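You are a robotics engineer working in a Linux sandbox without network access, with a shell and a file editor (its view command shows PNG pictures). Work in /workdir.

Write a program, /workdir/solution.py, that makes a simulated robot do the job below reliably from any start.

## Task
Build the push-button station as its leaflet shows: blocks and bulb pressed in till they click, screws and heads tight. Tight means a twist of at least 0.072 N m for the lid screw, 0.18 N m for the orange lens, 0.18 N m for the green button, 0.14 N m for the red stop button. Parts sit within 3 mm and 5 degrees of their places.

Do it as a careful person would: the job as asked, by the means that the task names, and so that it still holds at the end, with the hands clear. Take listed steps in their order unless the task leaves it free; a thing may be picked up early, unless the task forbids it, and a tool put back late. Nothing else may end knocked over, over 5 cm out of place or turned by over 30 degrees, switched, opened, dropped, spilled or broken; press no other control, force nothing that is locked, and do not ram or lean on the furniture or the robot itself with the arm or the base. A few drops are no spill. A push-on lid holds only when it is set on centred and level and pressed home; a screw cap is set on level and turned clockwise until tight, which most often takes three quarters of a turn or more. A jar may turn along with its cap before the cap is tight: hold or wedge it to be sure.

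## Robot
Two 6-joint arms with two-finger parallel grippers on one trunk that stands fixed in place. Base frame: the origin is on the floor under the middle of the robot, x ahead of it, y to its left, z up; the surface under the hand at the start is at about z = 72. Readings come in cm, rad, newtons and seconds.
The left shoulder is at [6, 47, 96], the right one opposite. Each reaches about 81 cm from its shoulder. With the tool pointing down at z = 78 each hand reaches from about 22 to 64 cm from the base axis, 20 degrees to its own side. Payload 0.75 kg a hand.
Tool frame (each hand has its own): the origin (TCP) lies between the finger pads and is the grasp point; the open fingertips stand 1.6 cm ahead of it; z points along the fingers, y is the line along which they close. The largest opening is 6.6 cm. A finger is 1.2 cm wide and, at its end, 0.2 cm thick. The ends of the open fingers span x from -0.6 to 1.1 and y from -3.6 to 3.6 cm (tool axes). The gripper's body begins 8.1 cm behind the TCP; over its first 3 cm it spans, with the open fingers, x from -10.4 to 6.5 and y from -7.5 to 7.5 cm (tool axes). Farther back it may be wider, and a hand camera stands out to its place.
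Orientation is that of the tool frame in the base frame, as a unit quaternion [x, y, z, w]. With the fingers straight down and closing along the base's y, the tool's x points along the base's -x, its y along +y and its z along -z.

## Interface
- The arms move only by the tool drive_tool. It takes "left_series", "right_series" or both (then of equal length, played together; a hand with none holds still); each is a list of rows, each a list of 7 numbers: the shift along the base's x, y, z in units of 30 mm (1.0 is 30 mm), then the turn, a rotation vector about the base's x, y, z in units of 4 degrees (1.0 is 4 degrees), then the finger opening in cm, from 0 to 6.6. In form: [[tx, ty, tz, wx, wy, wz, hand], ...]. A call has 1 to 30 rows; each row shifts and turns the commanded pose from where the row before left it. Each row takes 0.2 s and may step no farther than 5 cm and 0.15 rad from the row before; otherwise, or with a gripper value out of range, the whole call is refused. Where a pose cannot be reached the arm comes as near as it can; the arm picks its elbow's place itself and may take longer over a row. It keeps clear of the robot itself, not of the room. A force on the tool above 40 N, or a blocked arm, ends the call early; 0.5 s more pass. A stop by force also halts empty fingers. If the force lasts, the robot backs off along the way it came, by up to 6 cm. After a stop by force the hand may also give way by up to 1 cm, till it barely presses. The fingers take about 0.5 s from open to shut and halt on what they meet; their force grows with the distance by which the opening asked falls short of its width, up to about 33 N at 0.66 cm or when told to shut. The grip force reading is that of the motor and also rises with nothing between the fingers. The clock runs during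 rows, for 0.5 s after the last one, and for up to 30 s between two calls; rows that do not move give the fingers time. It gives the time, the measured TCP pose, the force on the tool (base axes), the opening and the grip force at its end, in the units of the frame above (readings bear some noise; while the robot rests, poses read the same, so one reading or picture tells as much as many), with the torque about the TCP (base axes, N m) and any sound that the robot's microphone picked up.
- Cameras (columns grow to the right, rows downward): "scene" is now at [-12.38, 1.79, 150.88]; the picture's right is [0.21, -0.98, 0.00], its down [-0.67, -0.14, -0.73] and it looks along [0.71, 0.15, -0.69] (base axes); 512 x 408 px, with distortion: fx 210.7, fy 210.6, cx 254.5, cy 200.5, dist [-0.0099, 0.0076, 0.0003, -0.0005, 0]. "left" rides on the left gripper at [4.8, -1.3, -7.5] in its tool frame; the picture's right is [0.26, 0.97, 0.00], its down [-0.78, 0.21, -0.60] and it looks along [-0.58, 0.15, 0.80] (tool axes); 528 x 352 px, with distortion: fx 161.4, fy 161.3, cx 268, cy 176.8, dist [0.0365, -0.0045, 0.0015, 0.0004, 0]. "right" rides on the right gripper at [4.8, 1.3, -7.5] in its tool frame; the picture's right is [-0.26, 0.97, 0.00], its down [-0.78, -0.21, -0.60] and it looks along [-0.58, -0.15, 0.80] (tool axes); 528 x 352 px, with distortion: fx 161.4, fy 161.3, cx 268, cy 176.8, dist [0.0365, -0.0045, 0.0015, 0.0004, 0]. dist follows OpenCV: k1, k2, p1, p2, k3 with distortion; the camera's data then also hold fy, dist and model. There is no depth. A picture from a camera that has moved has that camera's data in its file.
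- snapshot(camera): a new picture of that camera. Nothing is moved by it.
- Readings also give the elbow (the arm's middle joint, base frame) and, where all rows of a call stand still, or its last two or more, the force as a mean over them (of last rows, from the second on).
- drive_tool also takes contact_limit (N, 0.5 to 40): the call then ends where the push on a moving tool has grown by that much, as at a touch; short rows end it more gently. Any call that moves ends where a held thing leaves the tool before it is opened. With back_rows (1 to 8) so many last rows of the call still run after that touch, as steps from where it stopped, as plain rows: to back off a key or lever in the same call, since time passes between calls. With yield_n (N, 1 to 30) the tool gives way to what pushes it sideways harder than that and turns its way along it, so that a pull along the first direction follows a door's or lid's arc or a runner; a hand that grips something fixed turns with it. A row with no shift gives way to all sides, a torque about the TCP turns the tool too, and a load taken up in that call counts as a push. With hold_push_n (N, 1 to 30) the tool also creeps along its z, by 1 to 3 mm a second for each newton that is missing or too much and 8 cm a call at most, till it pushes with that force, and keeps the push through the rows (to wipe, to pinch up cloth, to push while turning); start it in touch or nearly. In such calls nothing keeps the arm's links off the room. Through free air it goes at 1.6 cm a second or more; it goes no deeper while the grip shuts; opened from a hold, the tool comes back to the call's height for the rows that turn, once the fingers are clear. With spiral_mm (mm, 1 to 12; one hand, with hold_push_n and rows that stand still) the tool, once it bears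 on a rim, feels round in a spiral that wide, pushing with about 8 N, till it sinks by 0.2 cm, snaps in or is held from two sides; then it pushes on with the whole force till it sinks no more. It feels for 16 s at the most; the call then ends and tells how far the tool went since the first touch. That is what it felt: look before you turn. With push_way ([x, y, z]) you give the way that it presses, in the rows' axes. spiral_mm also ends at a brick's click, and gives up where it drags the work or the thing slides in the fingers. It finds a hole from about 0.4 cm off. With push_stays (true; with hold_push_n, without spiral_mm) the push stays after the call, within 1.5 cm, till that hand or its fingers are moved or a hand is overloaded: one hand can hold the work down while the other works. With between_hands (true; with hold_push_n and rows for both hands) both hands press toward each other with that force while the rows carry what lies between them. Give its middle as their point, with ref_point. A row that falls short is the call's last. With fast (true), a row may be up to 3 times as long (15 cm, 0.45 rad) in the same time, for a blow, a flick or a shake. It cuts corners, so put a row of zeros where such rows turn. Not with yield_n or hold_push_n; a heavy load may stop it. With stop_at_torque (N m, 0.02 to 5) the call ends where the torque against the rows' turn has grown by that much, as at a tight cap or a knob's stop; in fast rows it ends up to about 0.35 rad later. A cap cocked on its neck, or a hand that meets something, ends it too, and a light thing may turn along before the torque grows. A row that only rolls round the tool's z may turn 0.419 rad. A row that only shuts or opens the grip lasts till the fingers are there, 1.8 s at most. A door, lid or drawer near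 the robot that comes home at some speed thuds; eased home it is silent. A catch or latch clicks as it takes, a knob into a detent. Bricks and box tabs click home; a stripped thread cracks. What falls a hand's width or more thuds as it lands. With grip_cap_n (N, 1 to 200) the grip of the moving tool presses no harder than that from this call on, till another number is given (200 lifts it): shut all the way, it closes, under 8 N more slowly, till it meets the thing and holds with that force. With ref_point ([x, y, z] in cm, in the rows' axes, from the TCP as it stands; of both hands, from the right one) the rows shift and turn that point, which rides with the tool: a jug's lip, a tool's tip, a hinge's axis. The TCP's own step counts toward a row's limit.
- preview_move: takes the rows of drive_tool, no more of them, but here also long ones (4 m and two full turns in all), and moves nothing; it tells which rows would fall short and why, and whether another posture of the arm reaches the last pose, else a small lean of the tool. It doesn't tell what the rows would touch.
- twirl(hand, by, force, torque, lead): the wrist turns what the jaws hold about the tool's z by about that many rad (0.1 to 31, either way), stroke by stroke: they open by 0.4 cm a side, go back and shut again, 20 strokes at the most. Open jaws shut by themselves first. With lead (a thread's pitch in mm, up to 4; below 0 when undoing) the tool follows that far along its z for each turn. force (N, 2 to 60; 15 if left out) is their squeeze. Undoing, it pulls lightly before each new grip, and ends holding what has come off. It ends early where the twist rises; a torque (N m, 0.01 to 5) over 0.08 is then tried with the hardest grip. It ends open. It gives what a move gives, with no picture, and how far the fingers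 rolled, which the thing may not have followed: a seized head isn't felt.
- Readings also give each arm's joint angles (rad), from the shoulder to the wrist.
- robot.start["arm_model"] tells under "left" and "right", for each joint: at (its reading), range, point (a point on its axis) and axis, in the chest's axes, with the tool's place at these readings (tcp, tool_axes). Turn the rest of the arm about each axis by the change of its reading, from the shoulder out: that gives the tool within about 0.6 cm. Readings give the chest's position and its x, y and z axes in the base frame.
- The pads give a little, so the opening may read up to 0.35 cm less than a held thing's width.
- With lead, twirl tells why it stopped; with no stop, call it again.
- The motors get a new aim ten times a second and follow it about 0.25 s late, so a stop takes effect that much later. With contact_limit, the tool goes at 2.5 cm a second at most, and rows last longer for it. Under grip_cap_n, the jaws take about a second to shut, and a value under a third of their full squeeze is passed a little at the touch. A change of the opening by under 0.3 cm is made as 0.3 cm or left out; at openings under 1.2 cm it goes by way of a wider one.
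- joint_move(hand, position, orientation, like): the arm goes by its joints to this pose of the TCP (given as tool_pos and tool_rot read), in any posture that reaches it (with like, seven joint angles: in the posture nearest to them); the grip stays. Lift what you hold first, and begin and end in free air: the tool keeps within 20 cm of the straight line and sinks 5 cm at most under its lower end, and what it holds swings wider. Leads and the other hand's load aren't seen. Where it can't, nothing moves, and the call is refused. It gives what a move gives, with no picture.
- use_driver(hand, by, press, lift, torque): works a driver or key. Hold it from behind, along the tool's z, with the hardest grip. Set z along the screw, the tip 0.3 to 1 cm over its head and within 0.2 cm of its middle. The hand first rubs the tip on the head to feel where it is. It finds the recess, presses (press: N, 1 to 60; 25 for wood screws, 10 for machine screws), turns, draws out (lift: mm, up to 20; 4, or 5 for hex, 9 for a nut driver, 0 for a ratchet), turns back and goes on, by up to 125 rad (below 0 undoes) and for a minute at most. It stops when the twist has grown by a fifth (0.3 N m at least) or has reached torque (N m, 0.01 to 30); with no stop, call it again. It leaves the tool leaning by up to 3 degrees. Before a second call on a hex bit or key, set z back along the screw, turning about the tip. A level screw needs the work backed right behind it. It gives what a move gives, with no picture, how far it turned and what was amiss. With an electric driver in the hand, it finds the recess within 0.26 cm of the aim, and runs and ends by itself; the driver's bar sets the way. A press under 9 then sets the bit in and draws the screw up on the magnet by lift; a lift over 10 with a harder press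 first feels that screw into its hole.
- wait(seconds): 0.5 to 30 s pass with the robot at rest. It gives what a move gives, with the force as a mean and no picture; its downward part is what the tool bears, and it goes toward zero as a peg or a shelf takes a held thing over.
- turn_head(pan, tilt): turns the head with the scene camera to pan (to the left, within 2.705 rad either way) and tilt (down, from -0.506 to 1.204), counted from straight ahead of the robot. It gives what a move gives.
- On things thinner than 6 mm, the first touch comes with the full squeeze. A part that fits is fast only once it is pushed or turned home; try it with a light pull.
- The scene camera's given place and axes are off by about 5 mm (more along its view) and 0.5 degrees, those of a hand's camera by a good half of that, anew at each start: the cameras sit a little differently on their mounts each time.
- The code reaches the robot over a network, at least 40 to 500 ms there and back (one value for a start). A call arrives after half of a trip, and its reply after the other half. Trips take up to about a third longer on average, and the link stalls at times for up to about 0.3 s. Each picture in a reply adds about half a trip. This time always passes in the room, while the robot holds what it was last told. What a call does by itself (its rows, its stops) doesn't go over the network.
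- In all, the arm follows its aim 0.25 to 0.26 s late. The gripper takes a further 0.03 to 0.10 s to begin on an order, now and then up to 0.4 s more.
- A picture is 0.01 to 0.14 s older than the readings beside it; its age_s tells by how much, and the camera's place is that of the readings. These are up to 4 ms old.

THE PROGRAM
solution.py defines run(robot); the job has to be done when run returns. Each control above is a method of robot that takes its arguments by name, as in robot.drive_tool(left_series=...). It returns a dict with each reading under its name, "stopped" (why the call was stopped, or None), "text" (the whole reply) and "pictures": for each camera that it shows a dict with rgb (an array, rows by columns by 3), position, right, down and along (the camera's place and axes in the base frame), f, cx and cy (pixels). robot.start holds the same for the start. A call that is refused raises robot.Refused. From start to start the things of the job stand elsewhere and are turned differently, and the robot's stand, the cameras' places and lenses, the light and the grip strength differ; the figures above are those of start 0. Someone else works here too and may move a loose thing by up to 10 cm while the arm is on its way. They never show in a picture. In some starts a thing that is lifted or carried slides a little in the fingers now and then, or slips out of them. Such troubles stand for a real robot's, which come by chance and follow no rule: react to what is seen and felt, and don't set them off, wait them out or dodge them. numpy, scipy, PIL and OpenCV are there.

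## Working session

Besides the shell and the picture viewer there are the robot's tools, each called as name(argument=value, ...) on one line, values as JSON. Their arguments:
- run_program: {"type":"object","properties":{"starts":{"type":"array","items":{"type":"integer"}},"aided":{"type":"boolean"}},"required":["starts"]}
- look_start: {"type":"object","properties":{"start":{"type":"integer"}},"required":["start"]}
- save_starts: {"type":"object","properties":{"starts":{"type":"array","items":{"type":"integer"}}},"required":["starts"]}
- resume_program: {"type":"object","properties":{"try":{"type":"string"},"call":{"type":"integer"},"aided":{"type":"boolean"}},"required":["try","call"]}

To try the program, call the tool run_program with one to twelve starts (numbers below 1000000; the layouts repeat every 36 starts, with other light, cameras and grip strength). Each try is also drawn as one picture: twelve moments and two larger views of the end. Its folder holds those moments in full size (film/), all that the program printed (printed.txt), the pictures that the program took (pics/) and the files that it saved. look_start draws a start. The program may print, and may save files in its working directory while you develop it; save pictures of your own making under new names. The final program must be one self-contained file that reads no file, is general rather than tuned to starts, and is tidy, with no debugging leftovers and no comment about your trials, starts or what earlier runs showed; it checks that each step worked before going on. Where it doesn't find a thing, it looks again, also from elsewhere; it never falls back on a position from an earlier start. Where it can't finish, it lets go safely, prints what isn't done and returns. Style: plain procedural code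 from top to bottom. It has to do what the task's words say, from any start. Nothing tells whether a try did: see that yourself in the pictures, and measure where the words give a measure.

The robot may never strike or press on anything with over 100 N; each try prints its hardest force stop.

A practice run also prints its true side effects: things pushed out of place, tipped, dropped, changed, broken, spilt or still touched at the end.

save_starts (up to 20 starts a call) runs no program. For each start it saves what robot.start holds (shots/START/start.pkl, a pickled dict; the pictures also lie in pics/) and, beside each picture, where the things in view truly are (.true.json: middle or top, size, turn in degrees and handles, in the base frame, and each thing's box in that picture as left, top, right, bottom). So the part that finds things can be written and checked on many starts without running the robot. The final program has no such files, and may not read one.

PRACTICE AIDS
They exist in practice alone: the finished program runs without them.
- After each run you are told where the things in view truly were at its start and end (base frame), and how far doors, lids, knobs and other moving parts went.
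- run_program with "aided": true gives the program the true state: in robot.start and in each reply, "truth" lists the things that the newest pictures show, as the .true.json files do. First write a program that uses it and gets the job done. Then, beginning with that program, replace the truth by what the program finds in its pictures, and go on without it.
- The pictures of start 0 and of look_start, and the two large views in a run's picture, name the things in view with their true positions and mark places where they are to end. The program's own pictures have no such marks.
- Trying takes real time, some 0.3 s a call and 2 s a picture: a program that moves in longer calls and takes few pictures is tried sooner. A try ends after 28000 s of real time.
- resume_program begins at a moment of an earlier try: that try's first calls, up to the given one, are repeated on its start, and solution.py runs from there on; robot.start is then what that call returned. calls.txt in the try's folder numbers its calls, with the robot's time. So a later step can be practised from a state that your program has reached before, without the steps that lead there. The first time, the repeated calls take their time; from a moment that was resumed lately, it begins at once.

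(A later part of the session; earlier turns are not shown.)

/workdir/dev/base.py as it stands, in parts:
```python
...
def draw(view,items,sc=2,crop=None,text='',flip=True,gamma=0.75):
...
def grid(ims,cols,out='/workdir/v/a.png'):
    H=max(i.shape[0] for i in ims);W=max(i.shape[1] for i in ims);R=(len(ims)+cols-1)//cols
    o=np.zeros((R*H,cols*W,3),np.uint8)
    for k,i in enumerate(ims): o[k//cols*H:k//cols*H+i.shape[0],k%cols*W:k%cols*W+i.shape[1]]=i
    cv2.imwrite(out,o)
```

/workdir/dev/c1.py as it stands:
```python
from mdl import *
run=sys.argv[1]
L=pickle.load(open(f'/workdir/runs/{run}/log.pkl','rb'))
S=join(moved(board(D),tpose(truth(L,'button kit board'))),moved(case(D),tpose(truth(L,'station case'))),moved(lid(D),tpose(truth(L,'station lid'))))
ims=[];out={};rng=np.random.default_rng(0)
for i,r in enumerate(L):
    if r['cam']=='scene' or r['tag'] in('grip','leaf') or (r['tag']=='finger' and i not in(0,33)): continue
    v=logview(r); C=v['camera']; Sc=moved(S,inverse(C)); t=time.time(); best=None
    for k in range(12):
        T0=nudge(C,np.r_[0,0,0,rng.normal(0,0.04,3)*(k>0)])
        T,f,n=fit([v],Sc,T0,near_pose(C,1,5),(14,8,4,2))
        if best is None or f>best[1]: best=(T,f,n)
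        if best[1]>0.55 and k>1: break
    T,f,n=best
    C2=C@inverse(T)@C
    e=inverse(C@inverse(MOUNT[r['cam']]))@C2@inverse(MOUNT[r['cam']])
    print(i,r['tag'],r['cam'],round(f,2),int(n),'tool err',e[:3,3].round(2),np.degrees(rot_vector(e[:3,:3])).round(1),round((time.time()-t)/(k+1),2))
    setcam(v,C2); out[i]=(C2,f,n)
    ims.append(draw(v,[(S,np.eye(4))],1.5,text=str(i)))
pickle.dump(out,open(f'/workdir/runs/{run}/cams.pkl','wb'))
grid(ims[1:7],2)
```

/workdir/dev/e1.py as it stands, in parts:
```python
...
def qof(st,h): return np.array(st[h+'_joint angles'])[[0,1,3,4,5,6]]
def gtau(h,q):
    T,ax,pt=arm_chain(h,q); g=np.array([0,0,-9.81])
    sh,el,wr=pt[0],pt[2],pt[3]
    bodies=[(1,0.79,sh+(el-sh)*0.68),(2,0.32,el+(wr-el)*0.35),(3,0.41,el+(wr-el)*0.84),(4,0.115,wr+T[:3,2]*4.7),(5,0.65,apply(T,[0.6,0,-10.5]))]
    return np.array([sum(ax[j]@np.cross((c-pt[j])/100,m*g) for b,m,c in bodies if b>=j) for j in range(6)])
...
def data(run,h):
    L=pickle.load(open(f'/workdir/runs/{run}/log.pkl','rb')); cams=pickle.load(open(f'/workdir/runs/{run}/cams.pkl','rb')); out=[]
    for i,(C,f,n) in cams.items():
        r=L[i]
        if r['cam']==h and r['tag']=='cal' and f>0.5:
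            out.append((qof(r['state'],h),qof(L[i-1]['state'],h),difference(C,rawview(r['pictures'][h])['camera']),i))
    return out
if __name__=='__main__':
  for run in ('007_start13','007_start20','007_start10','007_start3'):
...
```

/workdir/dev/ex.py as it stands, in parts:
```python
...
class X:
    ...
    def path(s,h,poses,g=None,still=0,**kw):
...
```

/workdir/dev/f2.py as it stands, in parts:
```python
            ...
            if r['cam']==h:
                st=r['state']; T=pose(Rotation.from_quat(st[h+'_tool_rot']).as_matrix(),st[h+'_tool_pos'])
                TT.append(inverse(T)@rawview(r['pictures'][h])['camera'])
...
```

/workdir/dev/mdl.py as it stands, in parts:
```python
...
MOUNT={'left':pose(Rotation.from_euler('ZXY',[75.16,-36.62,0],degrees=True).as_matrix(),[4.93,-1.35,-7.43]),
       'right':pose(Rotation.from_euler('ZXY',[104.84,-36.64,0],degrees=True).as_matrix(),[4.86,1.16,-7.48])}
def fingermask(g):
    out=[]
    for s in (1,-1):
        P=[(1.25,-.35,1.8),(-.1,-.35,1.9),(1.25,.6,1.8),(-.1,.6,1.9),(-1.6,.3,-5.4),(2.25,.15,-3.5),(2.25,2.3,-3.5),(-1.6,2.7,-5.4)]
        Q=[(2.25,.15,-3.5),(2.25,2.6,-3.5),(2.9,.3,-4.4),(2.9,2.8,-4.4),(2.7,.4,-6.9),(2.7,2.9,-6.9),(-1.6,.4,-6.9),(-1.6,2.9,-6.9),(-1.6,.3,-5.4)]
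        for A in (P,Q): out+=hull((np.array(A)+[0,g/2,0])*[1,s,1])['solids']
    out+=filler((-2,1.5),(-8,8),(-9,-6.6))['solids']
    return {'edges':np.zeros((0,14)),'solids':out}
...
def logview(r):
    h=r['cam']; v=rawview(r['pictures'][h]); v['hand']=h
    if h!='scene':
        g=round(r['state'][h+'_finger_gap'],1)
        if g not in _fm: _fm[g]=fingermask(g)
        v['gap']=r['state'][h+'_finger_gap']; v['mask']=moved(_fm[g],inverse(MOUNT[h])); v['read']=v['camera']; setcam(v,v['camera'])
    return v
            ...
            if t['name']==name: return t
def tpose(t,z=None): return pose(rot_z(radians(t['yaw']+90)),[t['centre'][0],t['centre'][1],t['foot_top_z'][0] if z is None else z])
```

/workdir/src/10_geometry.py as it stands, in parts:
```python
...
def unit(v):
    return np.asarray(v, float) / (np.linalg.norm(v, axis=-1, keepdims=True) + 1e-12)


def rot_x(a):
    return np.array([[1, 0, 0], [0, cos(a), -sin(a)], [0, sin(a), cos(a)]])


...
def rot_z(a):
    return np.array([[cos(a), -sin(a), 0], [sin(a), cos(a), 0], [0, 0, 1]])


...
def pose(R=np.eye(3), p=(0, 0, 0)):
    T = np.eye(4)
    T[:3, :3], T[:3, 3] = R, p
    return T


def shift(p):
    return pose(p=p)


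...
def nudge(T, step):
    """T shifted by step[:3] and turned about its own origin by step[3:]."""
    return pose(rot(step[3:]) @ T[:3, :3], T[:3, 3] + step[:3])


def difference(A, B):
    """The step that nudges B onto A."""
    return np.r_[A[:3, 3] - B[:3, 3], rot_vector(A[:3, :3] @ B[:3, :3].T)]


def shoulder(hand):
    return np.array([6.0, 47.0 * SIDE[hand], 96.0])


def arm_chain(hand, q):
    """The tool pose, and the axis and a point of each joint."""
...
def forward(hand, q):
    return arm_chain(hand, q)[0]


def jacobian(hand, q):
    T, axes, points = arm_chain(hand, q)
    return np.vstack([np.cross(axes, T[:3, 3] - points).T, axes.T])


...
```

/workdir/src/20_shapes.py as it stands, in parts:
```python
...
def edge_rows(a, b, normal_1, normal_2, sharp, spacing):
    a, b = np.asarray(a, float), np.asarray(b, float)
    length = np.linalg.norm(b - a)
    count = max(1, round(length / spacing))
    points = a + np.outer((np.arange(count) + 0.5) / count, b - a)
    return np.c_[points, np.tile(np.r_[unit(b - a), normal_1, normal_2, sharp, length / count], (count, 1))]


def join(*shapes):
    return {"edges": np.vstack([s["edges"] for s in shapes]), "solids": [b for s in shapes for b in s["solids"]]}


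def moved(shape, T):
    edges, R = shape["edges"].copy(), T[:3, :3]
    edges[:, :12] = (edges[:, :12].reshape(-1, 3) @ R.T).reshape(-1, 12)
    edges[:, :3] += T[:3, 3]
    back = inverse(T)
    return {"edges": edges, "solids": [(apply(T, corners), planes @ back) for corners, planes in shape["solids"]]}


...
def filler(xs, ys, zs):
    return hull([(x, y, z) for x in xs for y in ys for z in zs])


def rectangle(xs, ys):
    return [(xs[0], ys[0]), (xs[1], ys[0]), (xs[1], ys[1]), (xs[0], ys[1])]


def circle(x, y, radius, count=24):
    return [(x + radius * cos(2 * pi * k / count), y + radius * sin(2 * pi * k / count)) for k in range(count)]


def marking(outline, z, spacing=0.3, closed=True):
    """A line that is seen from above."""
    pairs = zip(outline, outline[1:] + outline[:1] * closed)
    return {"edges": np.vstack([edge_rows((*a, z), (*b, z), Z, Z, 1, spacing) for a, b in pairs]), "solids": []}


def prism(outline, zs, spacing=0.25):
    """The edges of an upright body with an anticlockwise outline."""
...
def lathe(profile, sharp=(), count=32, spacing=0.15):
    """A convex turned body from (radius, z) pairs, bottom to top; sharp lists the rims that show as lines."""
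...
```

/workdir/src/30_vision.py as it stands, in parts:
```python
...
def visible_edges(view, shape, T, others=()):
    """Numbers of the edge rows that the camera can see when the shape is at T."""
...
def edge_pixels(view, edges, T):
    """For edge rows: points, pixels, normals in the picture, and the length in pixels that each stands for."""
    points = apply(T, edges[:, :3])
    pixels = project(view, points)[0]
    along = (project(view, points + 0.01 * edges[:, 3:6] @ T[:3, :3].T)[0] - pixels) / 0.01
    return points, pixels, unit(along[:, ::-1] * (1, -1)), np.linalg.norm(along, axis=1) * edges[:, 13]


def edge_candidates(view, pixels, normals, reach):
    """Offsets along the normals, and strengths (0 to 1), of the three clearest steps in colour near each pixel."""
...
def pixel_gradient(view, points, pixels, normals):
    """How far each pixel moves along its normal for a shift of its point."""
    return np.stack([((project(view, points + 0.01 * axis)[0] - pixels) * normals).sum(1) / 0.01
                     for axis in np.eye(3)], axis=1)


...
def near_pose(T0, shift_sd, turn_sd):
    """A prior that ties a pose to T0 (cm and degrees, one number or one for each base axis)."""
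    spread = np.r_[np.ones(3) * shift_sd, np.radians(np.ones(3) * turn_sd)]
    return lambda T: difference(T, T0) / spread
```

View /workdir/v/a.png

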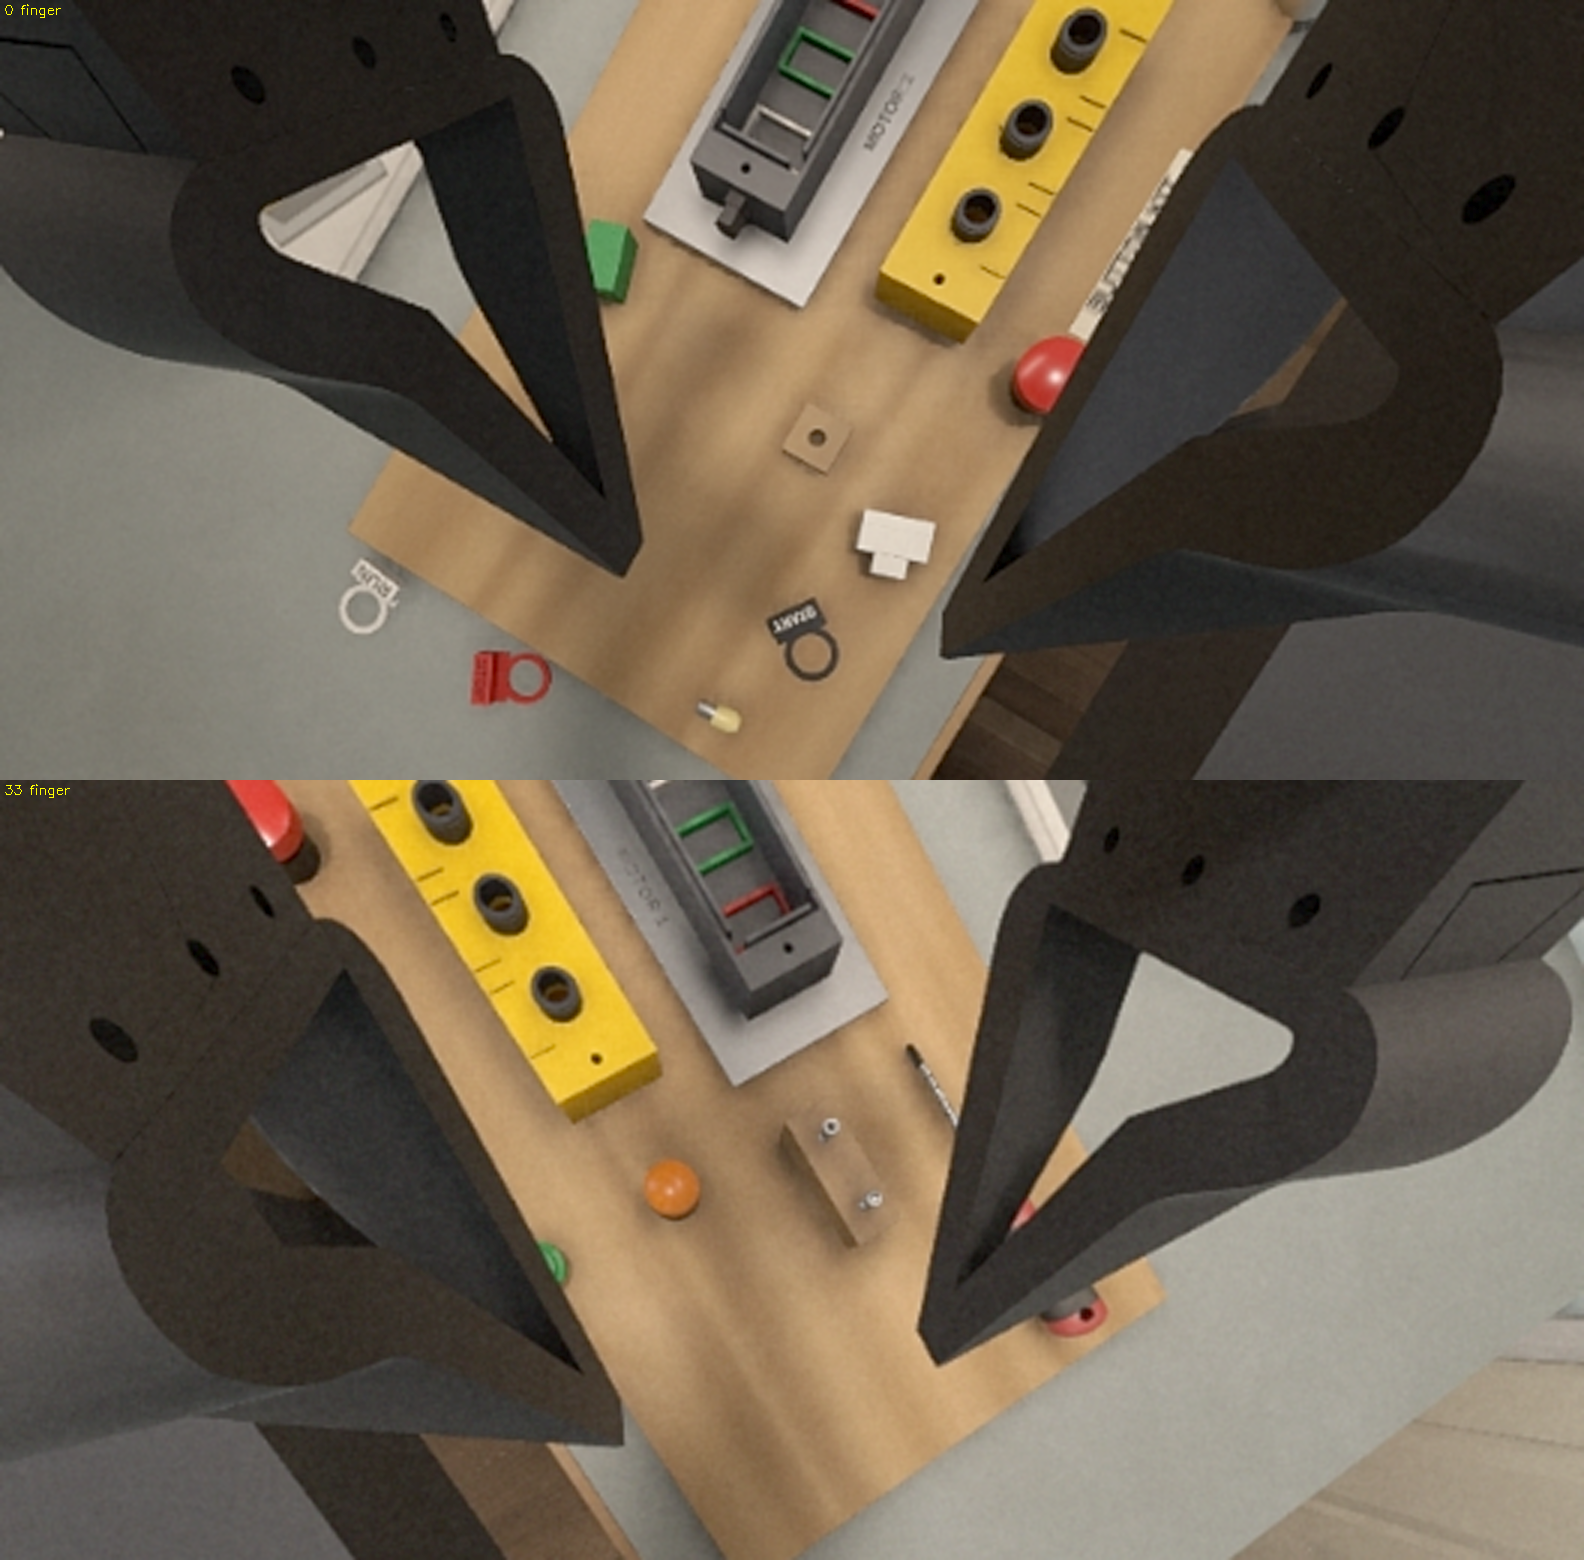

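```bash
cd /workdir/dev && cat > z1.py <<'E'
from mdl import *
L=pickle.load(open(f'/workdir/runs/{sys.argv[1]}/log.pkl','rb')); ims=[]
for a in sys.argv[2:]:
    name,idx=a.split(':'); t=[t for r in L for t in r['truth'] if name in t['name']][0]
    for i in map(int,idx.split(',')):
        v=logview(L[i]); ims.append(draw(v,[],3,(np.array(t['centre']),56),text=f'{i} {name}'))
grid(ims,5)
E
python z1.py 005_start7 "lamp:7,8,9,10,11" "red switch:34,35" "green switch:36" "bulb:21,22" "black leg:12,13" "red leg:14,15,16,17" "white leg:18,19" "lid:25,26"
```

```text
(no output)
```

View /workdir/v/a.png

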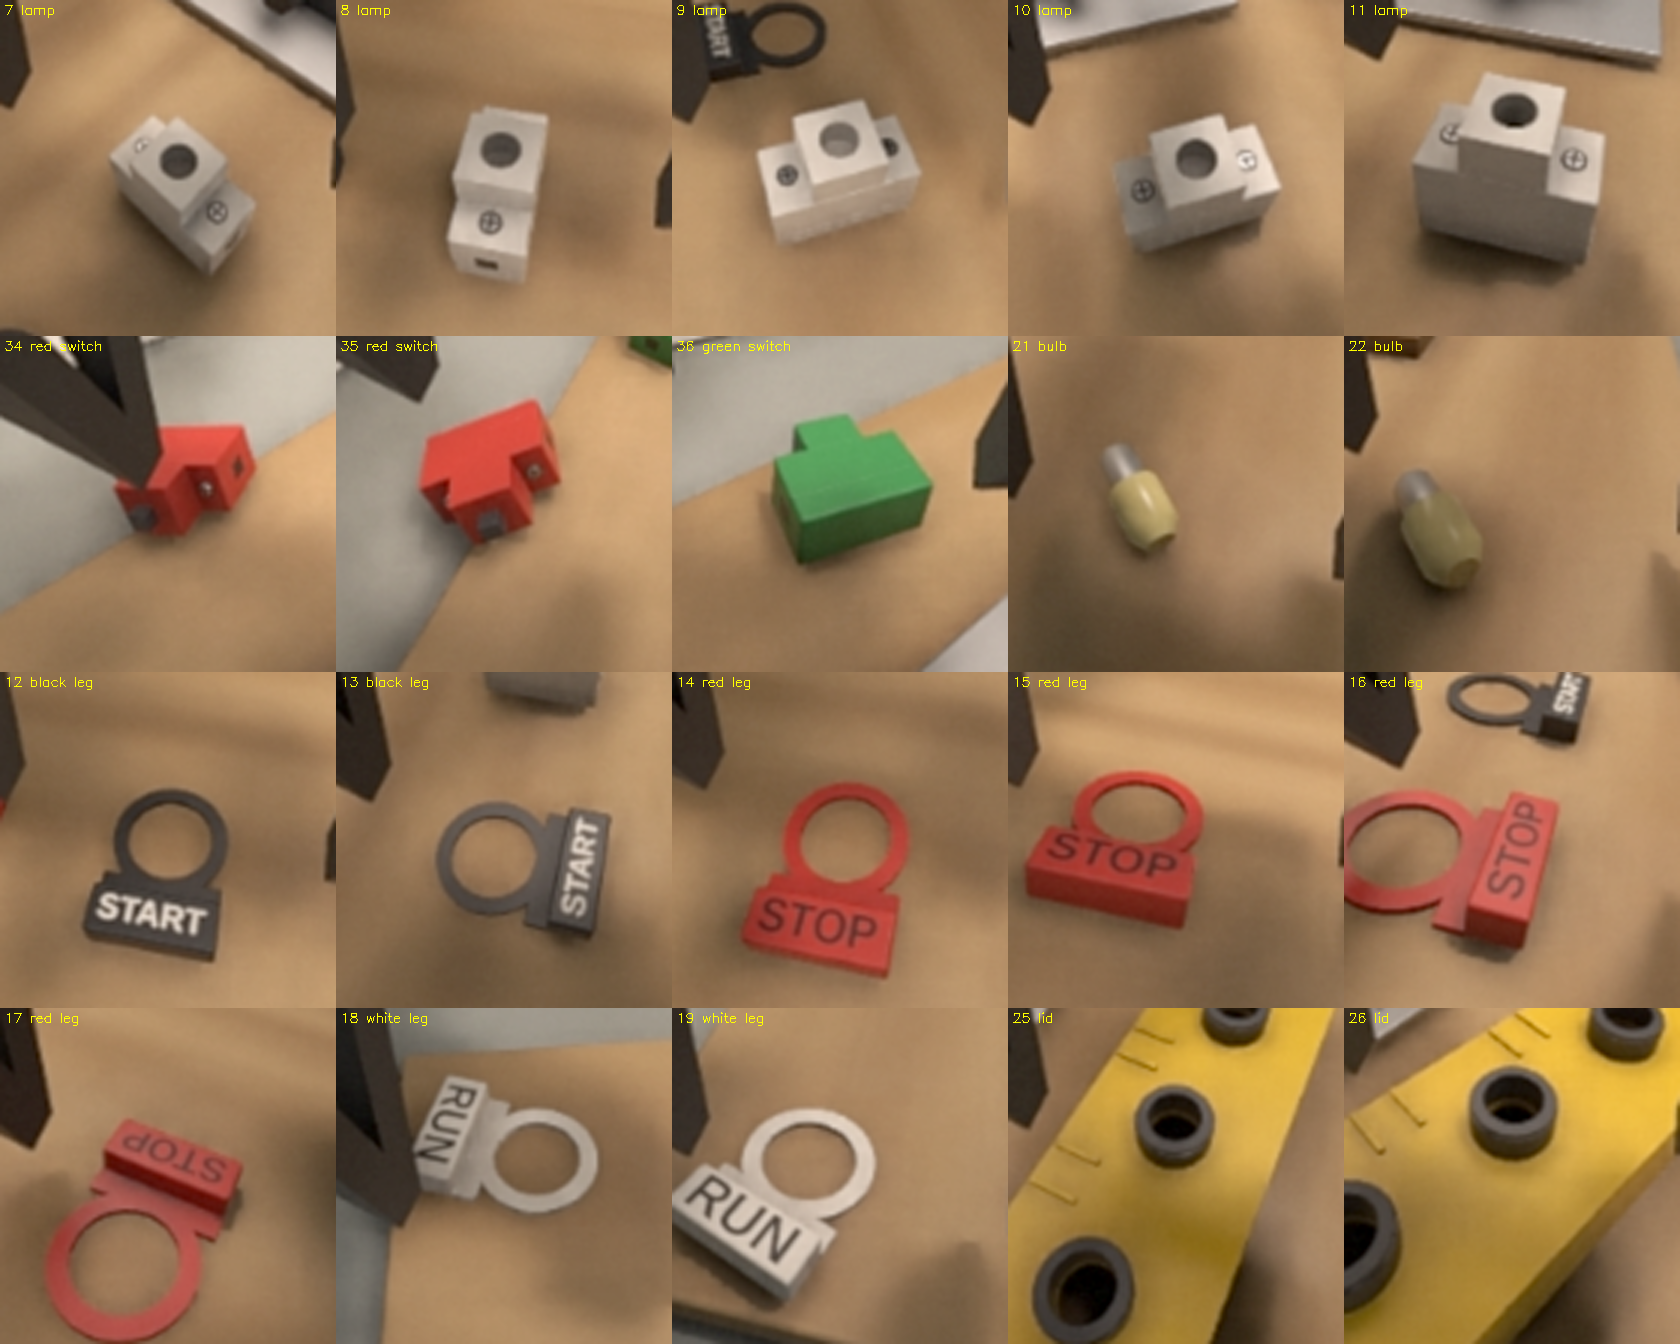

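```bash
cd /workdir/dev && python z1.py 005_start7 "screw:37,38,39,40" "stop button:47,48" "green button:49,50" "lens:51,53"; grep -A15 -- "--- 7$" ../v/truth.txt; grep -E "tilt|block|bulb" ../v/truth.txt | awk '{print $1,$2,$3, $(NF-6),$(NF-5),$(NF-4)}' | sed 's/bulb \[[0-9.]*,/bulb/' | sort | uniq -c
```

```text
--- 7
   black legend plate [42.6, 29.0, 73.3] [3.1, 4.5, 0.9] -90.0 0 [72.9, 73.8] 
   button kit board [41.3, 5.0, 73.6] [74.0, 33.0, 3.3] -90.0 0 [72.0, 75.3] 
   green button [30.1, -29.6, 73.8] [3.0, 3.0, 1.8] 162.0 0 [72.9, 74.7] 
   green switch block [55.7, 1.6, 73.8] [1.8, 3.8, 3.8] 165.0 90 [72.9, 74.7] 
   lid screw [42.3, -16.2, 74.9] [0.9, 0.9, 4.0] -90.0 0 [72.9, 76.9] 
   lid screw [42.3, -11.8, 74.9] [0.9, 0.9, 4.0] -90.0 0 [72.9, 76.9] 
   orange lens [38.7, -33.4, 73.8] [3.0, 3.0, 2.7] -96.0 22 [71.9, 75.7] 
   pilot bulb [31.0, 31.1, 73.5] [1.2, 1.2, 2.6] -8.0 90 [72.9, 74.1] 
   red legend plate [42.6, 35.5, 73.3] [3.1, 4.5, 0.9] -90.0 0 [72.9, 73.8] 
   red screwdriver [50.3, -19.5, 74.4] [20.4, 3.4, 3.1] 90.0 0 [72.9, 76.0] {'handles': [[50.3, -25.1, 74.4]]}
   red stop button [26.5, -17.6, 74.3] [3.8, 3.8, 2.9] -2.0 0 [72.9, 75.8] 
   red switch block [58.0, 11.3, 73.8] [1.8, 3.8, 3.8] 0.0 78 [72.0, 75.6] 
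   station case [45.3, 5.0, 74.8] [23.0, 11.0, 3.9] -90.0 0 [72.9, 76.8] 
   station lid [33.0, 7.3, 74.8] [17.6, 5.8, 3.9] 83.0 0 [72.9, 76.8] 
   white lamp block [43.3, 22.5, 74.5] [1.8, 3.8, 3.3] -90.0 0 [72.9, 76.2] 
     40 green switch block [1.8, 3.8, 3.8]
     38 pilot bulb [1.2, 1.2, 2.6]
     40 red switch block [1.8, 3.8, 3.8]
     40 white lamp block [1.8, 3.8, 3.3]
```

View /workdir/v/a.png

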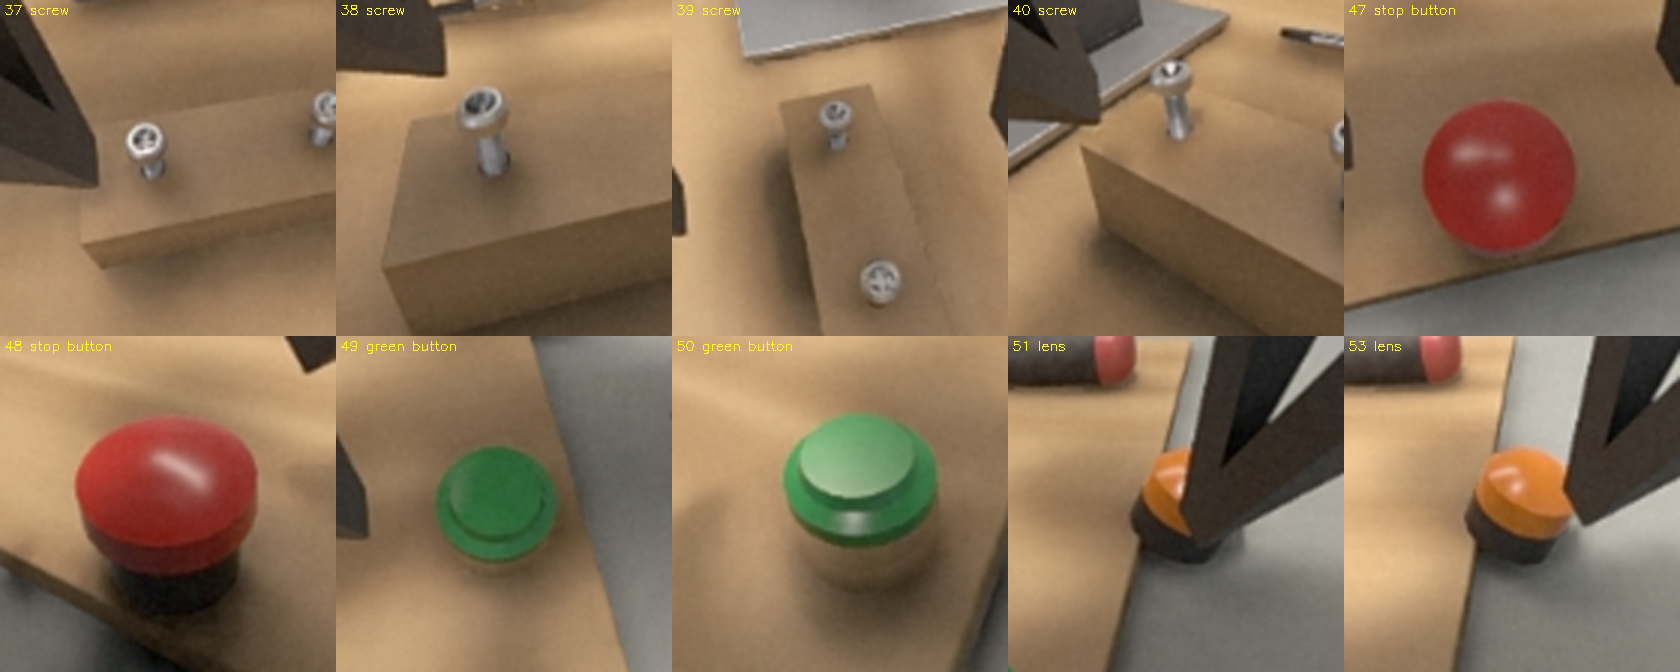

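```bash
cd /workdir/dev && python c1.py 005_start7 | awk '{printf "%s %s %s %s | ", $1,$2,$3,$4}'; cat > shp.py <<'E'
from mdl import *
DIM=dict(
 board=dict(w=16.5,l=37.),
 holder=dict(x=1.0,y=-19.,w=1.0,l=3.2,h=2.4),
 case=dict(pw=5.5,pl=11.5,pt=0.4,x0=-2.9,x1=2.9,l=8.8,h=3.5,hx=0.,hy=7.7,hr=0.25,il=6.7),
 seats=dict(x=0.5,p=4.4,w=1.95,l=0.95,w2=2.2,l2=1.2,z=1.1,f=0.7),
 lid=dict(w=2.9,l=8.8,h=3.0,kx=0.5,kr=1.05,ki=0.75,kh=3.9,kp=4.4,hx=0.,hy=7.7,hr=0.27),
 switch=dict(w=1.9,t=0.9,b=2.2,k=0.9,h=3.3,p=0.3,ph=3.8),
 lamp=dict(w=1.9,t=0.9,b=2.2,k=0.9,h=3.3,r=0.45),
 bulb=dict(r=0.42,a=1.0,b=1.25,R=0.6,c=2.2,e=0.3,h=2.6),
 plate=dict(R=1.5,r=1.1,t=0.12,a=1.3,b=1.8,c=3.0,w=1.55,h=0.9),
 green=dict(R=1.5,s=1.1,a=1.3,r=1.15,b=1.55,h=1.75),
 lens=dict(R=1.5,s=1.1,R2=1.5,a=1.9,r=1.0,b=2.45,h=2.7),
 stop=dict(R=1.5,s=1.3,R2=1.9,u=1.6,a=2.2,r=1.2,b=2.7,h=2.9),
 screw=dict(r=0.2,a=3.65,R=0.45,b=3.85,e=0.35,h=4.0),
 finger=dict(ax=.85,ay=0.,az=1.6,bx=-.15,by=0.,bz=1.6,dx=-1.4,dy=.6,dz=-5.0,ox=.85,oy=.2,oz=1.6,px=2.0,py=2.0,pz=-3.4,
   cx=.45,cy=.15,cz=-.2,ix=1.06,iy=.55,iz=-3.8,ux=-.9,uy=.65,uz=-5.3,vx=1.7,vy=.65,vz=-5.1))
if os.path.exists('/workdir/dev/dims2.json'):
    for k,v in json.load(open('/workdir/dev/dims2.json')).items():
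        if k in DIM: DIM[k].update({a:b for a,b in v.items() if a in DIM[k]})
from types import SimpleNamespace as NS
def line(a,b,n1=X,n2=-X,sp=0.1): return {'edges':edge_rows(a,b,n1,n2,1,sp),'solids':[]}
def tee(d):
    o=[(-d.w,0),(d.w,0),(d.w,d.b),(d.k,d.b),(d.k,d.h),(-d.k,d.h),(-d.k,d.b),(-d.w,d.b)]
    return join(moved(prism(o,(-d.t,d.t),0.15),pose(rot_x(pi/2))),filler((-d.w,d.w),(-d.t,d.t),(0,d.b)),filler((-d.k,d.k),(-d.t,d.t),(0,d.h)))
def build(k,d):
    d=NS(**d)
    if k=='board': return marking(rectangle((-d.w,d.w),(-d.l,d.l)),0,1.03)
    if k=='holder': return box((d.x-d.w,d.x+d.w),(d.y-d.l,d.y+d.l),(0,d.h),0.33)
    if k=='case': return join(box((-d.pw,d.pw),(-d.pl,d.pl),(0,d.pt),0.41),prism(rectangle((d.x0,d.x1),(-d.l,d.l)),(d.pt,d.h),0.41),
      filler((d.x0,d.x0+.5),(-d.l,d.l),(0,d.h)),filler((d.x1-.5,d.x1),(-d.l,d.l),(0,d.h)),filler((d.x0+.25,d.x0+.55),(-6.3,6.3),(0,3.9)),filler((d.x1-.55,d.x1-.25),(-6.3,6.3),(0,3.9)),
      *[filler((d.x0,d.x1),sorted((s*d.il,s*d.l)),(0,d.h)) for s in (1,-1)],*[filler((-2,2),sorted((s*6.4,s*6.7)),(3.3,3.9)) for s in (1,-1)],filler((-1,1),(8.8,10.5),(.8,2.8)),
      *[marking(circle(d.hx,s*d.hy,d.hr,10),d.h) for s in (1,-1)])
    if k=='seats': return join(*[moved(join(marking(rectangle((-d.w,d.w),(-d.l,d.l)),d.z,0.23),box((-d.w2,d.w2),(-d.l2,d.l2),(d.f,d.z),0.23)),shift((d.x,j*d.p,0))) for j in (-1,0,1)])
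    if k=='lid': return join(box((-d.w,d.w),(-d.l,d.l),(0,d.h),0.41),
      *[moved(join(lathe([(d.kr,d.h),(d.kr,d.kh)],(0,),24,0.33),marking(circle(0,0,d.ki,16),d.kh)),shift((d.kx,j*d.kp,0))) for j in (-1,0,1)],
      *[marking(circle(d.hx,s*d.hy,d.hr,10),d.h) for s in (1,-1)])
    if k=='switch': return join(tee(d),box((-d.p,d.p),(-d.p,d.p),(d.h,d.ph),0.17))
    if k=='lamp': return join(tee(d),marking(circle(0,0,d.r,16),d.h))
    if k=='bulb': return join(lathe([(d.r,0),(d.r,d.a)],(),24,0.11),lathe([(d.r,d.a),(d.R,d.b),(d.R,d.c),(d.e,d.h)],(0,),24,0.11))
    if k=='plate': return join(marking(circle(0,0,d.R,48)[-20:]+circle(0,0,d.R,48)[:21],d.t/2,closed=False),marking(circle(0,0,d.r,36),d.t/2),
      *[marking([(-d.a,s*.8),(-d.a,s*d.w),(-d.b,s*d.w)],d.t/2,0.17,False) for s in (1,-1)],box((-d.c,-d.b),(-d.w,d.w),(0,d.h),0.17))
    if k=='green': return join(lathe([(d.R,0),(d.R,d.s),(d.R,d.a),(d.r,d.b)],(1,)),lathe([(d.r,d.b),(d.r,d.h)],(1,)))
    if k=='lens': return lathe([(d.R,0),(d.R,d.s),(d.R2,d.a),(d.r,d.b),(0.3,d.h)],(1,))
    if k=='stop': return join(lathe([(d.R,0),(d.R,d.s)]),lathe([(d.R,d.s),(d.R2,d.u),(d.R2,d.a),(d.r,d.b),(.3,d.h)],(0,)))
    if k=='screw': return join(lathe([(d.r,0),(d.r,d.a)],(),16,0.11),lathe([(d.R,d.a),(d.R,d.b),(d.e,d.h)],(),24,0.11))
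    if k=='finger':
        P=lambda c:np.array([getattr(d,c+a) for a in 'xyz'])
        return join(*[line(P(a),P(b),sp=0.083) for a,b in ('ab','bd','op','ci','uv')])
KIND={'button kit board':('board','holder'),'station case':('case','seats'),'station lid':('lid',),'green switch block':('switch',),'red switch block':('switch',),'white lamp block':('lamp',),'pilot bulb':('bulb',),
 'black legend plate':('plate',),'red legend plate':('plate',),'white legend plate':('plate',),'green button':('green',),'orange lens':('lens',),'red stop button':('stop',),'lid screw':('screw',)}
def tposes(t):
    "candidate poses from a truth entry"
    k=KIND[t['name']][0]; c=np.array(t['centre'],float); Rz=rot_z(radians(t['yaw']+90))
    if k=='board': return [pose(Rz,[c[0],c[1],72.9])]
    if t['tilt']==0: return [pose(Rz,[c[0],c[1],t['foot_top_z'][0]])@shift((0.75*(k=='plate'),0,0))]
    if t['tilt']==90: return [pose(Rz@rot_z(j*pi/2)@rot_x(pi/2),[c[0],c[1],t['foot_top_z'][0]+t['size'][0]/2])@shift((0,0,-t['size'][2]/2)) for j in range(4)]
    return []
E
cat > ba.py <<'E'
from shp import *
from e1 import gtau,qof
AN=['bx','by','bz','brx','bry']+[f'o{j}' for j in range(1,7)]+['mx','my','mz','mrx','mry','mrz','l1','l2','l3']+[f'g{j}' for j in range(2,7)]
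d2=pi/180
ASD=np.array([.5,.5,.3,.7*d2,.7*d2]+[1*d2,1*d2,1*d2,3*d2,3*d2,3*d2]+[.3,.3,.4]+[.4*d2]*3+[float(os.environ.get('LN',.1))]*3+list(np.array([.1,.2,1,1,3])*d2*float(os.environ.get('GR',1))))
def tool(h,e,q,tau):
    T,ax,pt=arm_chain(h,q+e[5:11]+np.r_[0,e[20:25]]*tau)
    T[:3,3]+=e[17]*unit(pt[2]-pt[0])+e[18]*unit(pt[3]-pt[2])+e[19]*T[:3,2]
    return shift(shoulder(h)+e[:3])@pose(rot([e[3],e[4],0]))@shift(-shoulder(h))@T
def cam(h,e,q,tau): return tool(h,e,q,tau)@nudge(MOUNT[h],e[11:17])
def njac(f,e):
    T=f(e); return T,np.stack([difference(f(e+1e-5*a),T)/1e-5 for a in np.eye(len(e))],1)
def load(run):
    L=pickle.load(open(f'/workdir/runs/{run}/log.pkl','rb')); cams=pickle.load(open(f'/workdir/runs/{run}/cams.pkl','rb')); R=dict(run=run,e={},views=[],obj={})
    for i,r in enumerate(L):
        if r['cam']=='scene' or r['tag'] in('grip','press','leaf'): continue
        v=logview(r); v['q']=qof(r['state'],r['cam']); v['i']=i; v['tag']=r['tag']; del v['rgb']; v['rgb']=r['pictures'][r['cam']]['rgb']
        for _ in range(2): v['q']=v['q']+np.linalg.lstsq(np.vstack([jacobian(v['hand'],v['q'])[:3]/.005,np.eye(6)/.0004]),np.r_[(r['state'][v['hand']+'_tool_pos']-forward(v['hand'],v['q'])[:3,3])/.005,np.zeros(6)],rcond=None)[0]*0
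        v['tau']=gtau(v['hand'],v['q']); R['views'].append(v)
    for h in SIDE:
        e=np.zeros(len(AN)); V=[v for v in R['views'] if v['hand']==h and v['i'] in cams and cams[v['i']][1]>.5 and cams[v['i']][2]>600]
        for it in range(4):
            H=np.diag(1/ASD**2); g=-e/ASD**2
            for v in V:
                C,J=njac(lambda e:cam(h,e,v['q'],v['tau']),e); W=1/np.r_[[.1]*3,[.004]*3]; r=difference(cams[v['i']][0],C)*W; w=1/(1+(r**2).mean()/4*(it>0)); J=J*W[:,None]; H+=w*J.T@J; g+=w*J.T@r
            e=e+np.linalg.solve(H,g)
        R['e'][h]=e
    place(R); seen={}
    for r in L:
        for t in r['truth']:
            if t['name'] in KIND: seen.setdefault(t['name']+(str(round(t['centre'][1])) if 'screw' in t['name'] else ''),[]).append(t)
    for n,ts in seen.items():
        t=ts[0]; ks=KIND[t['name']]; c=tposes(t)
        if 'case' not in n and (np.ptp([u['centre'] for u in ts],axis=0).max()>.11): continue
        if len(c)>1: c=[max((fit(R['views'],build(ks[0],DIM[ks[0]]),T,near_pose(T,[.2,.2,.01],[.1,.1,3]),(3,)) for T in c),key=lambda a:a[1])[0]]
        if c: R['obj'][n]=dict(ks=ks,T=c[0],T0=c[0])
    return R
def place(R):
    for v in R['views']:
        h=v['hand']; e=R['e'][h]; v['camera'],v['JC']=njac(lambda e:cam(h,e,v['q'],v['tau']),e); v['tool'],v['JT']=njac(lambda e:tool(h,e,v['q'],v['tau']),e)
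        v['solids']=moved(fingermask(v['gap']),v['tool'])['solids']
FIX={'finger.az':.01,'finger.bz':.01,'board.w':.05,'board.l':.05}
def step(Rs,reach,width,D0,show=False):
    idx={}; n=0; S={}; dS={}
    for k,d in DIM.items():
        idx[k]=np.arange(n,n+len(d)); n+=len(d); S[k]=build(k,d); dd=[]
        for a in d:
            for eps in (1e-4,-1e-4):
                E=build(k,{**d,a:d[a]+eps})['edges']
                if len(E)==len(S[k]['edges']): dd.append((E-S[k]['edges'])[:,:3]/eps); break
        dS[k]=np.stack(dd,2)
    for R in Rs:
        for h in SIDE: idx[R['run'],h]=np.arange(n,n+len(AN)); n+=len(AN)
        for o in R['obj']: idx[R['run'],o]=np.arange(n,n+6); n+=6
    H0=np.zeros(n); g0=np.zeros(n); blocks=[]
    for k,d in DIM.items():
        sd=np.array([FIX.get(k+'.'+a,.15) for a in d]); H0[idx[k]]=1/sd**2; g0[idx[k]]=np.array([D0[k][a]-d[a] for a in d])/sd**2
    for R in Rs:
        for h in SIDE: H0[idx[R['run'],h]]=1/ASD**2; g0[idx[R['run'],h]]=-R['e'][h]/ASD**2
        sol={(o,k):moved(S[k],O['T'])['solids'] for o,O in R['obj'].items() for k in O['ks']}
        for o,O in R['obj'].items():
            sd=np.array([.05,.05,.003,.0003,.0003,.02 if 'board' not in o else .0003]); H0[idx[R['run'],o]]=1/sd**2; g0[idx[R['run'],o]]=difference(O['T0'],O['T'])/sd**2
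        for v in R['views']:
            ia=idx[R['run'],v['hand']]
            items=[(o,k,O['T']) for o,O in R['obj'].items() for k in O['ks'] if v['tag']!='finger']+[(None,'finger',v['tool']@np.diag([1,s,1,1])@shift((0,v['gap']/2,0))) for s in (1,-1) if v['gap']>1.5]
            for o,k,T in items:
                rows=visible_edges(v if o else {**v,'solids':[]},S[k],T,[s for key,ss in sol.items() if key!=(o,k) and key[1] in('case','lid','holder') for s in ss] if o else ())
                if not len(rows): continue
                P,px,nr,sp=edge_pixels(v,S[k]['edges'][rows],T); G=pixel_gradient(v,P,px,nr); off,st=edge_candidates(v,px,nr,reach*(1 if o else 2.5))
                Ja=-np.c_[G,np.cross(P-v['camera'][:3,3],G)]@v['JC']; Jd=np.einsum('ni,nik->nk',G@T[:3,:3],dS[k][rows])
                if o: J=np.c_[Ja,Jd,G,np.cross(P-T[:3,3],G)]; ii=np.r_[ia,idx[k],idx[R['run'],o]]
                else: J=np.c_[Ja+np.c_[G,np.cross(P-v['tool'][:3,3],G)]@v['JT'],Jd]; ii=np.r_[ia,idx[k]]
                blocks.append((ii,J.astype(np.float32),off,st,np.minimum(sp,6)*(1 if o or v['tag']=='finger' else .05),k))
    x=np.zeros(n)
    for wd in np.geomspace(width*2,width,4):
        H=np.diag(H0); g=g0.copy(); stat={}
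        for ii,J,off,st,w,k in blocks:
            wk=wd*(2.5 if k=='finger' and width>.6 else 1)
            miss=off-(J@x[ii])[:,None]; m=st*np.exp(-.5*(miss/wk)**2); sh=m/(m.sum(1,keepdims=True)+.15)*(w/(6*wk**2))[:,None]
            H[np.ix_(ii,ii)]+=(J.T*sh.sum(1))@J; g[ii]+=J.T@(sh*off).sum(1)
            stat[k]=stat.get(k,0)+np.array([w.sum(),m.max(1)@w,sh.sum(),(sh*miss**2).sum()])
        x=np.linalg.solve(H,g)
    sd=np.sqrt(np.diag(np.linalg.inv(H)))
    for k,d in DIM.items():
        for a,i in zip(d,idx[k]): d[a]+=x[i]
        if show and k in stat: s=stat[k]; print(k,f'found {s[1]/s[0]:.2f} rms {np.sqrt(s[3]/s[2]):.2f}',' '.join(f'{a}={d[a]:.3f}'+'?'*int(sd[i]>.02) for a,i in zip(d,idx[k])))
    for R in Rs:
        for h in SIDE:
            R['e'][h]=R['e'][h]+x[idx[R['run'],h]]
            if show: print(R['run'][4:],h[0],' '.join(f"{v/(d2 if a[0] in 'og' or a[1]=='r' else 1):5.2f}" for a,v in zip(AN,R['e'][h])))
        for o,O in R['obj'].items(): O['T']=nudge(O['T'],x[idx[R['run'],o]])
        place(R)
if __name__=='__main__':
    import copy; D0=copy.deepcopy(DIM); D0['finger']['az']=D0['finger']['bz']=1.6
    Rs=[load(r) for r in sys.argv[1:]]
    for k,(reach,width) in enumerate([(5,1.5),(3,.8),(2,.5),(2,.4),(2,.4)]): step(Rs,reach,width,D0,k==4)
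    print(' '*9,' '.join(f'{a:>5}' for a in AN))
    json.dump(DIM,open('dims_new.json','w')); pickle.dump([{**R,'views':[{k:x for k,x in v.items() if k!='tone'} for v in R['views']]} for R in Rs],open('/tmp/ba.pkl','wb'))
E
time python ba.py 005_start7 007_start13 007_start20 007_start10 007_start3
```

```text
7 lamp left 0.6 | 8 lamp left 0.74 | 9 lamp left 0.83 | 10 lamp left 0.6 | 11 lamp left 0.65 | 12 black left 0.89 | 13 black left 0.57 | 14 redp left 0.82 | 15 redp left 0.82 | 16 redp left 0.55 | 17 redp left 0.88 | 18 whitep left 0.91 | 19 whitep left 0.66 | 20 bulb left 0.68 | 21 bulb left 0.56 | 22 bulb left 0.51 | 23 lid left 0.75 | 24 lid left 0.55 | 25 lid left 0.56 | 26 lid left 0.51 | 27 lid left 0.58 | 28 case left 0.62 | 29 case left 0.61 | 30 case left 0.69 | 31 case left 0.61 | 32 case left 0.44 | 33 case left 0.67 | 34 redb left 0.75 | 35 redb left 0.57 | 36 greenb left 0.68 | 37 screw right 0.78 | 38 screw right 0.64 | 39 screw right 0.55 | 40 screw right 0.65 | 41 driver right 0.81 | 42 driver right 0.8 | 43 driver right 0.67 | 44 tip right 0.75 | 45 tip right 0.71 | 46 tip right 0.67 | 47 stop right 0.58 | 48 stop right 0.61 | 49 green right 0.72 | 50 green right 0.62 | 51 lens right 0.72 | 52 lens right 0.77 | 53 lens right 0.74 | board found 0.61 rms 0.33 w=16.424 l=36.902
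holder found 0.41 rms 0.37 x=0.669 y=-18.502 w=1.152 l=3.500 h=2.358
case found 0.59 rms 0.38 pw=5.458 pl=11.452 pt=0.648 x0=-2.874 x1=2.908 l=8.784 h=3.437 hx=0.025 hy=7.801 hr=0.239 il=6.700?
seats found 0.38 rms 0.51 x=0.211 p=4.615 w=2.104 l=1.076 w2=2.459 l2=1.127 z=1.320 f=1.019
lid found 0.56 rms 0.38 w=2.904 l=8.803 h=2.870 kx=0.192 kr=0.907 ki=0.913 kh=3.817 kp=4.571 hx=0.001 hy=7.802 hr=0.268
switch found 0.46 rms 0.38 w=1.863 t=0.833 b=2.146 k=0.884 h=3.239 p=0.261 ph=3.725
lamp found 0.50 rms 0.40 w=1.901 t=0.879 b=2.170 k=0.908 h=3.289 r=0.458
bulb found 0.31 rms 0.46 r=0.333 a=1.097 b=1.070 R=0.535 c=2.260? e=0.372 h=2.559
plate found 0.46 rms 0.42 R=1.581 r=1.097 t=0.253 a=1.185 b=1.810 c=2.862 w=1.538 h=0.789
green found 0.52 rms 0.42 R=1.474 s=1.096 a=1.428 r=1.098 b=1.434 h=1.823
lens found 0.61 rms 0.39 R=1.448 s=1.072 R2=1.418 a=1.959 r=1.048? b=2.414? h=2.700?
stop found 0.58 rms 0.37 R=1.446 s=1.245 R2=1.861 u=1.665 a=2.424 r=1.248? b=2.797? h=2.806?
screw found 0.39 rms 0.46 r=0.279 a=3.939 R=0.402 b=3.883 e=0.405 h=3.913
finger found 0.46 rms 0.33 ax=0.820? ay=0.008 az=1.609 bx=-0.349 by=0.008 bz=1.589 dx=-1.399? dy=0.654 dz=-4.997? ox=0.818? oy=0.221? oz=1.592? px=1.822? py=2.350? pz=-3.338? cx=0.209? cy=0.206 cz=-0.242? ix=0.940? iy=0.556 iz=-3.834? ux=-0.910? uy=0.570 uz=-5.238 vx=1.686? vy=0.392 vz=-5.184
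start7 l -0.37 -0.27  0.19  0.08 -0.48  1.02  0.11  0.43 -3.16 -1.56  1.03 -0.20  0.25 -0.17 -0.34  0.03  0.07 -0.13  0.07  0.01  0.04 -0.09  0.87 -0.26 -2.20
start7 r  0.87  0.44  0.05 -0.51 -0.07  0.70 -1.06  1.35 -1.96  0.32 -0.99 -0.15  0.27  0.22 -0.06 -0.15  0.32 -0.16 -0.06 -0.10  0.05 -0.00 -1.23 -0.04  3.90
start13 l  0.59  0.22  0.27 -0.55 -0.64  0.21  2.09 -0.98 -0.56  2.58  3.41  0.09  0.18 -0.62 -0.02 -0.02 -0.19 -0.01  0.12 -0.17 -0.05  0.09 -0.15 -0.19 -0.11
start13 r  0.95 -0.26  0.02  0.16  0.02 -0.72  0.16  0.32  2.91  2.16 -2.79 -0.44  0.17  0.70 -0.09  0.02  0.27 -0.04 -0.13 -0.03 -0.01 -0.08  0.32  0.01 -6.46
start20 l  0.19  0.06 -0.16  0.23  0.58 -0.27 -1.51  0.33  0.96  0.79 -3.65  0.15  0.12  0.10 -0.04 -0.35 -0.22 -0.02  0.10 -0.02  0.06 -0.04 -0.00  0.03 -2.40
start20 r  0.32 -0.12  0.05  0.47 -0.63  0.08  0.99  0.06  0.10  0.97 -0.45  0.05  0.16 -0.14 -0.11  0.10  0.30  0.07  0.01  0.01 -0.01 -0.03  0.50  0.12 -3.09
start10 l  0.18  0.28  0.12 -0.48 -0.68 -0.41  1.77 -0.32  1.38  0.89 -0.54 -0.22  0.02 -0.12 -0.04 -0.21  0.07  0.12 -0.03  0.05 -0.04 -0.08 -0.03  0.34 -2.34
start10 r -0.41 -0.25  0.12 -0.12 -0.53 -0.98  0.65  0.21  3.25 -1.32 -1.36  0.19 -0.10 -0.16  0.01 -0.05 -0.13 -0.02 -0.05  0.04 -0.02 -0.11  0.01  0.09  0.20
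start3 l  0.41  0.12  0.02 -0.25 -0.18 -0.04  0.26  0.28  0.19  0.76 -3.14 -0.04 -0.03  0.28 -0.01  0.00 -0.14  0.05  0.04 -0.04 -0.01  0.01 -0.04 -0.22  0.35
start3 r -0.64 -0.02 -0.00 -0.09  0.02  0.69 -0.01 -0.16 -1.66 -1.63 -1.35  0.08  0.42 -0.47  0.08 -0.11  0.17  0.06  0.08 -0.01  0.00 -0.01 -0.06  0.02 -2.85
             bx    by    bz   brx   bry    o1    o2    o3    o4    o5    o6    mx    my    mz   mrx   mry   mrz    l1    l2    l3    g2    g3    g4    g5    g6
real	1m39.212s
user	1m37.050s
sys	0m2.037s
```

```bash
cd /workdir/dev && cat > ov.py <<'E'
from ba import *
for k,v in json.load(open('dims_new.json')).items(): DIM[k].update(v)
Rs={R['run']:R for R in pickle.load(open('/tmp/ba.pkl','rb'))}
sc=float(sys.argv[1]); hw=tuple(map(int,sys.argv[2].split(','))); ims=[]
for a in sys.argv[4:]:
    run,name,idx=a.split(':'); R=[R for k,R in Rs.items() if k.endswith('t'+run)][0]; O=[O for o,O in R['obj'].items() if name in o][0]
    for i in map(int,idx.split(',')):
        v=[v for v in R['views'] if v['i']==i][0]
        cs=moved(build('case',DIM['case']),R['obj']['station case']['T'])['solids']
        ims.append(draw(v,[(build(k,DIM[k]),P['T'],(255,255,0),cs if k=='seats' else ()) for P in R['obj'].values() for k in P['ks']],sc,(O['T'][:3,3]+[0,0,2],hw),text=f'{run} {i}'))
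grid(ims,int(sys.argv[3]))
E
python ov.py 3 150,90 2 7:case:30,31,33 7:"station lid":24,25,26
```

```text
(no output)
```

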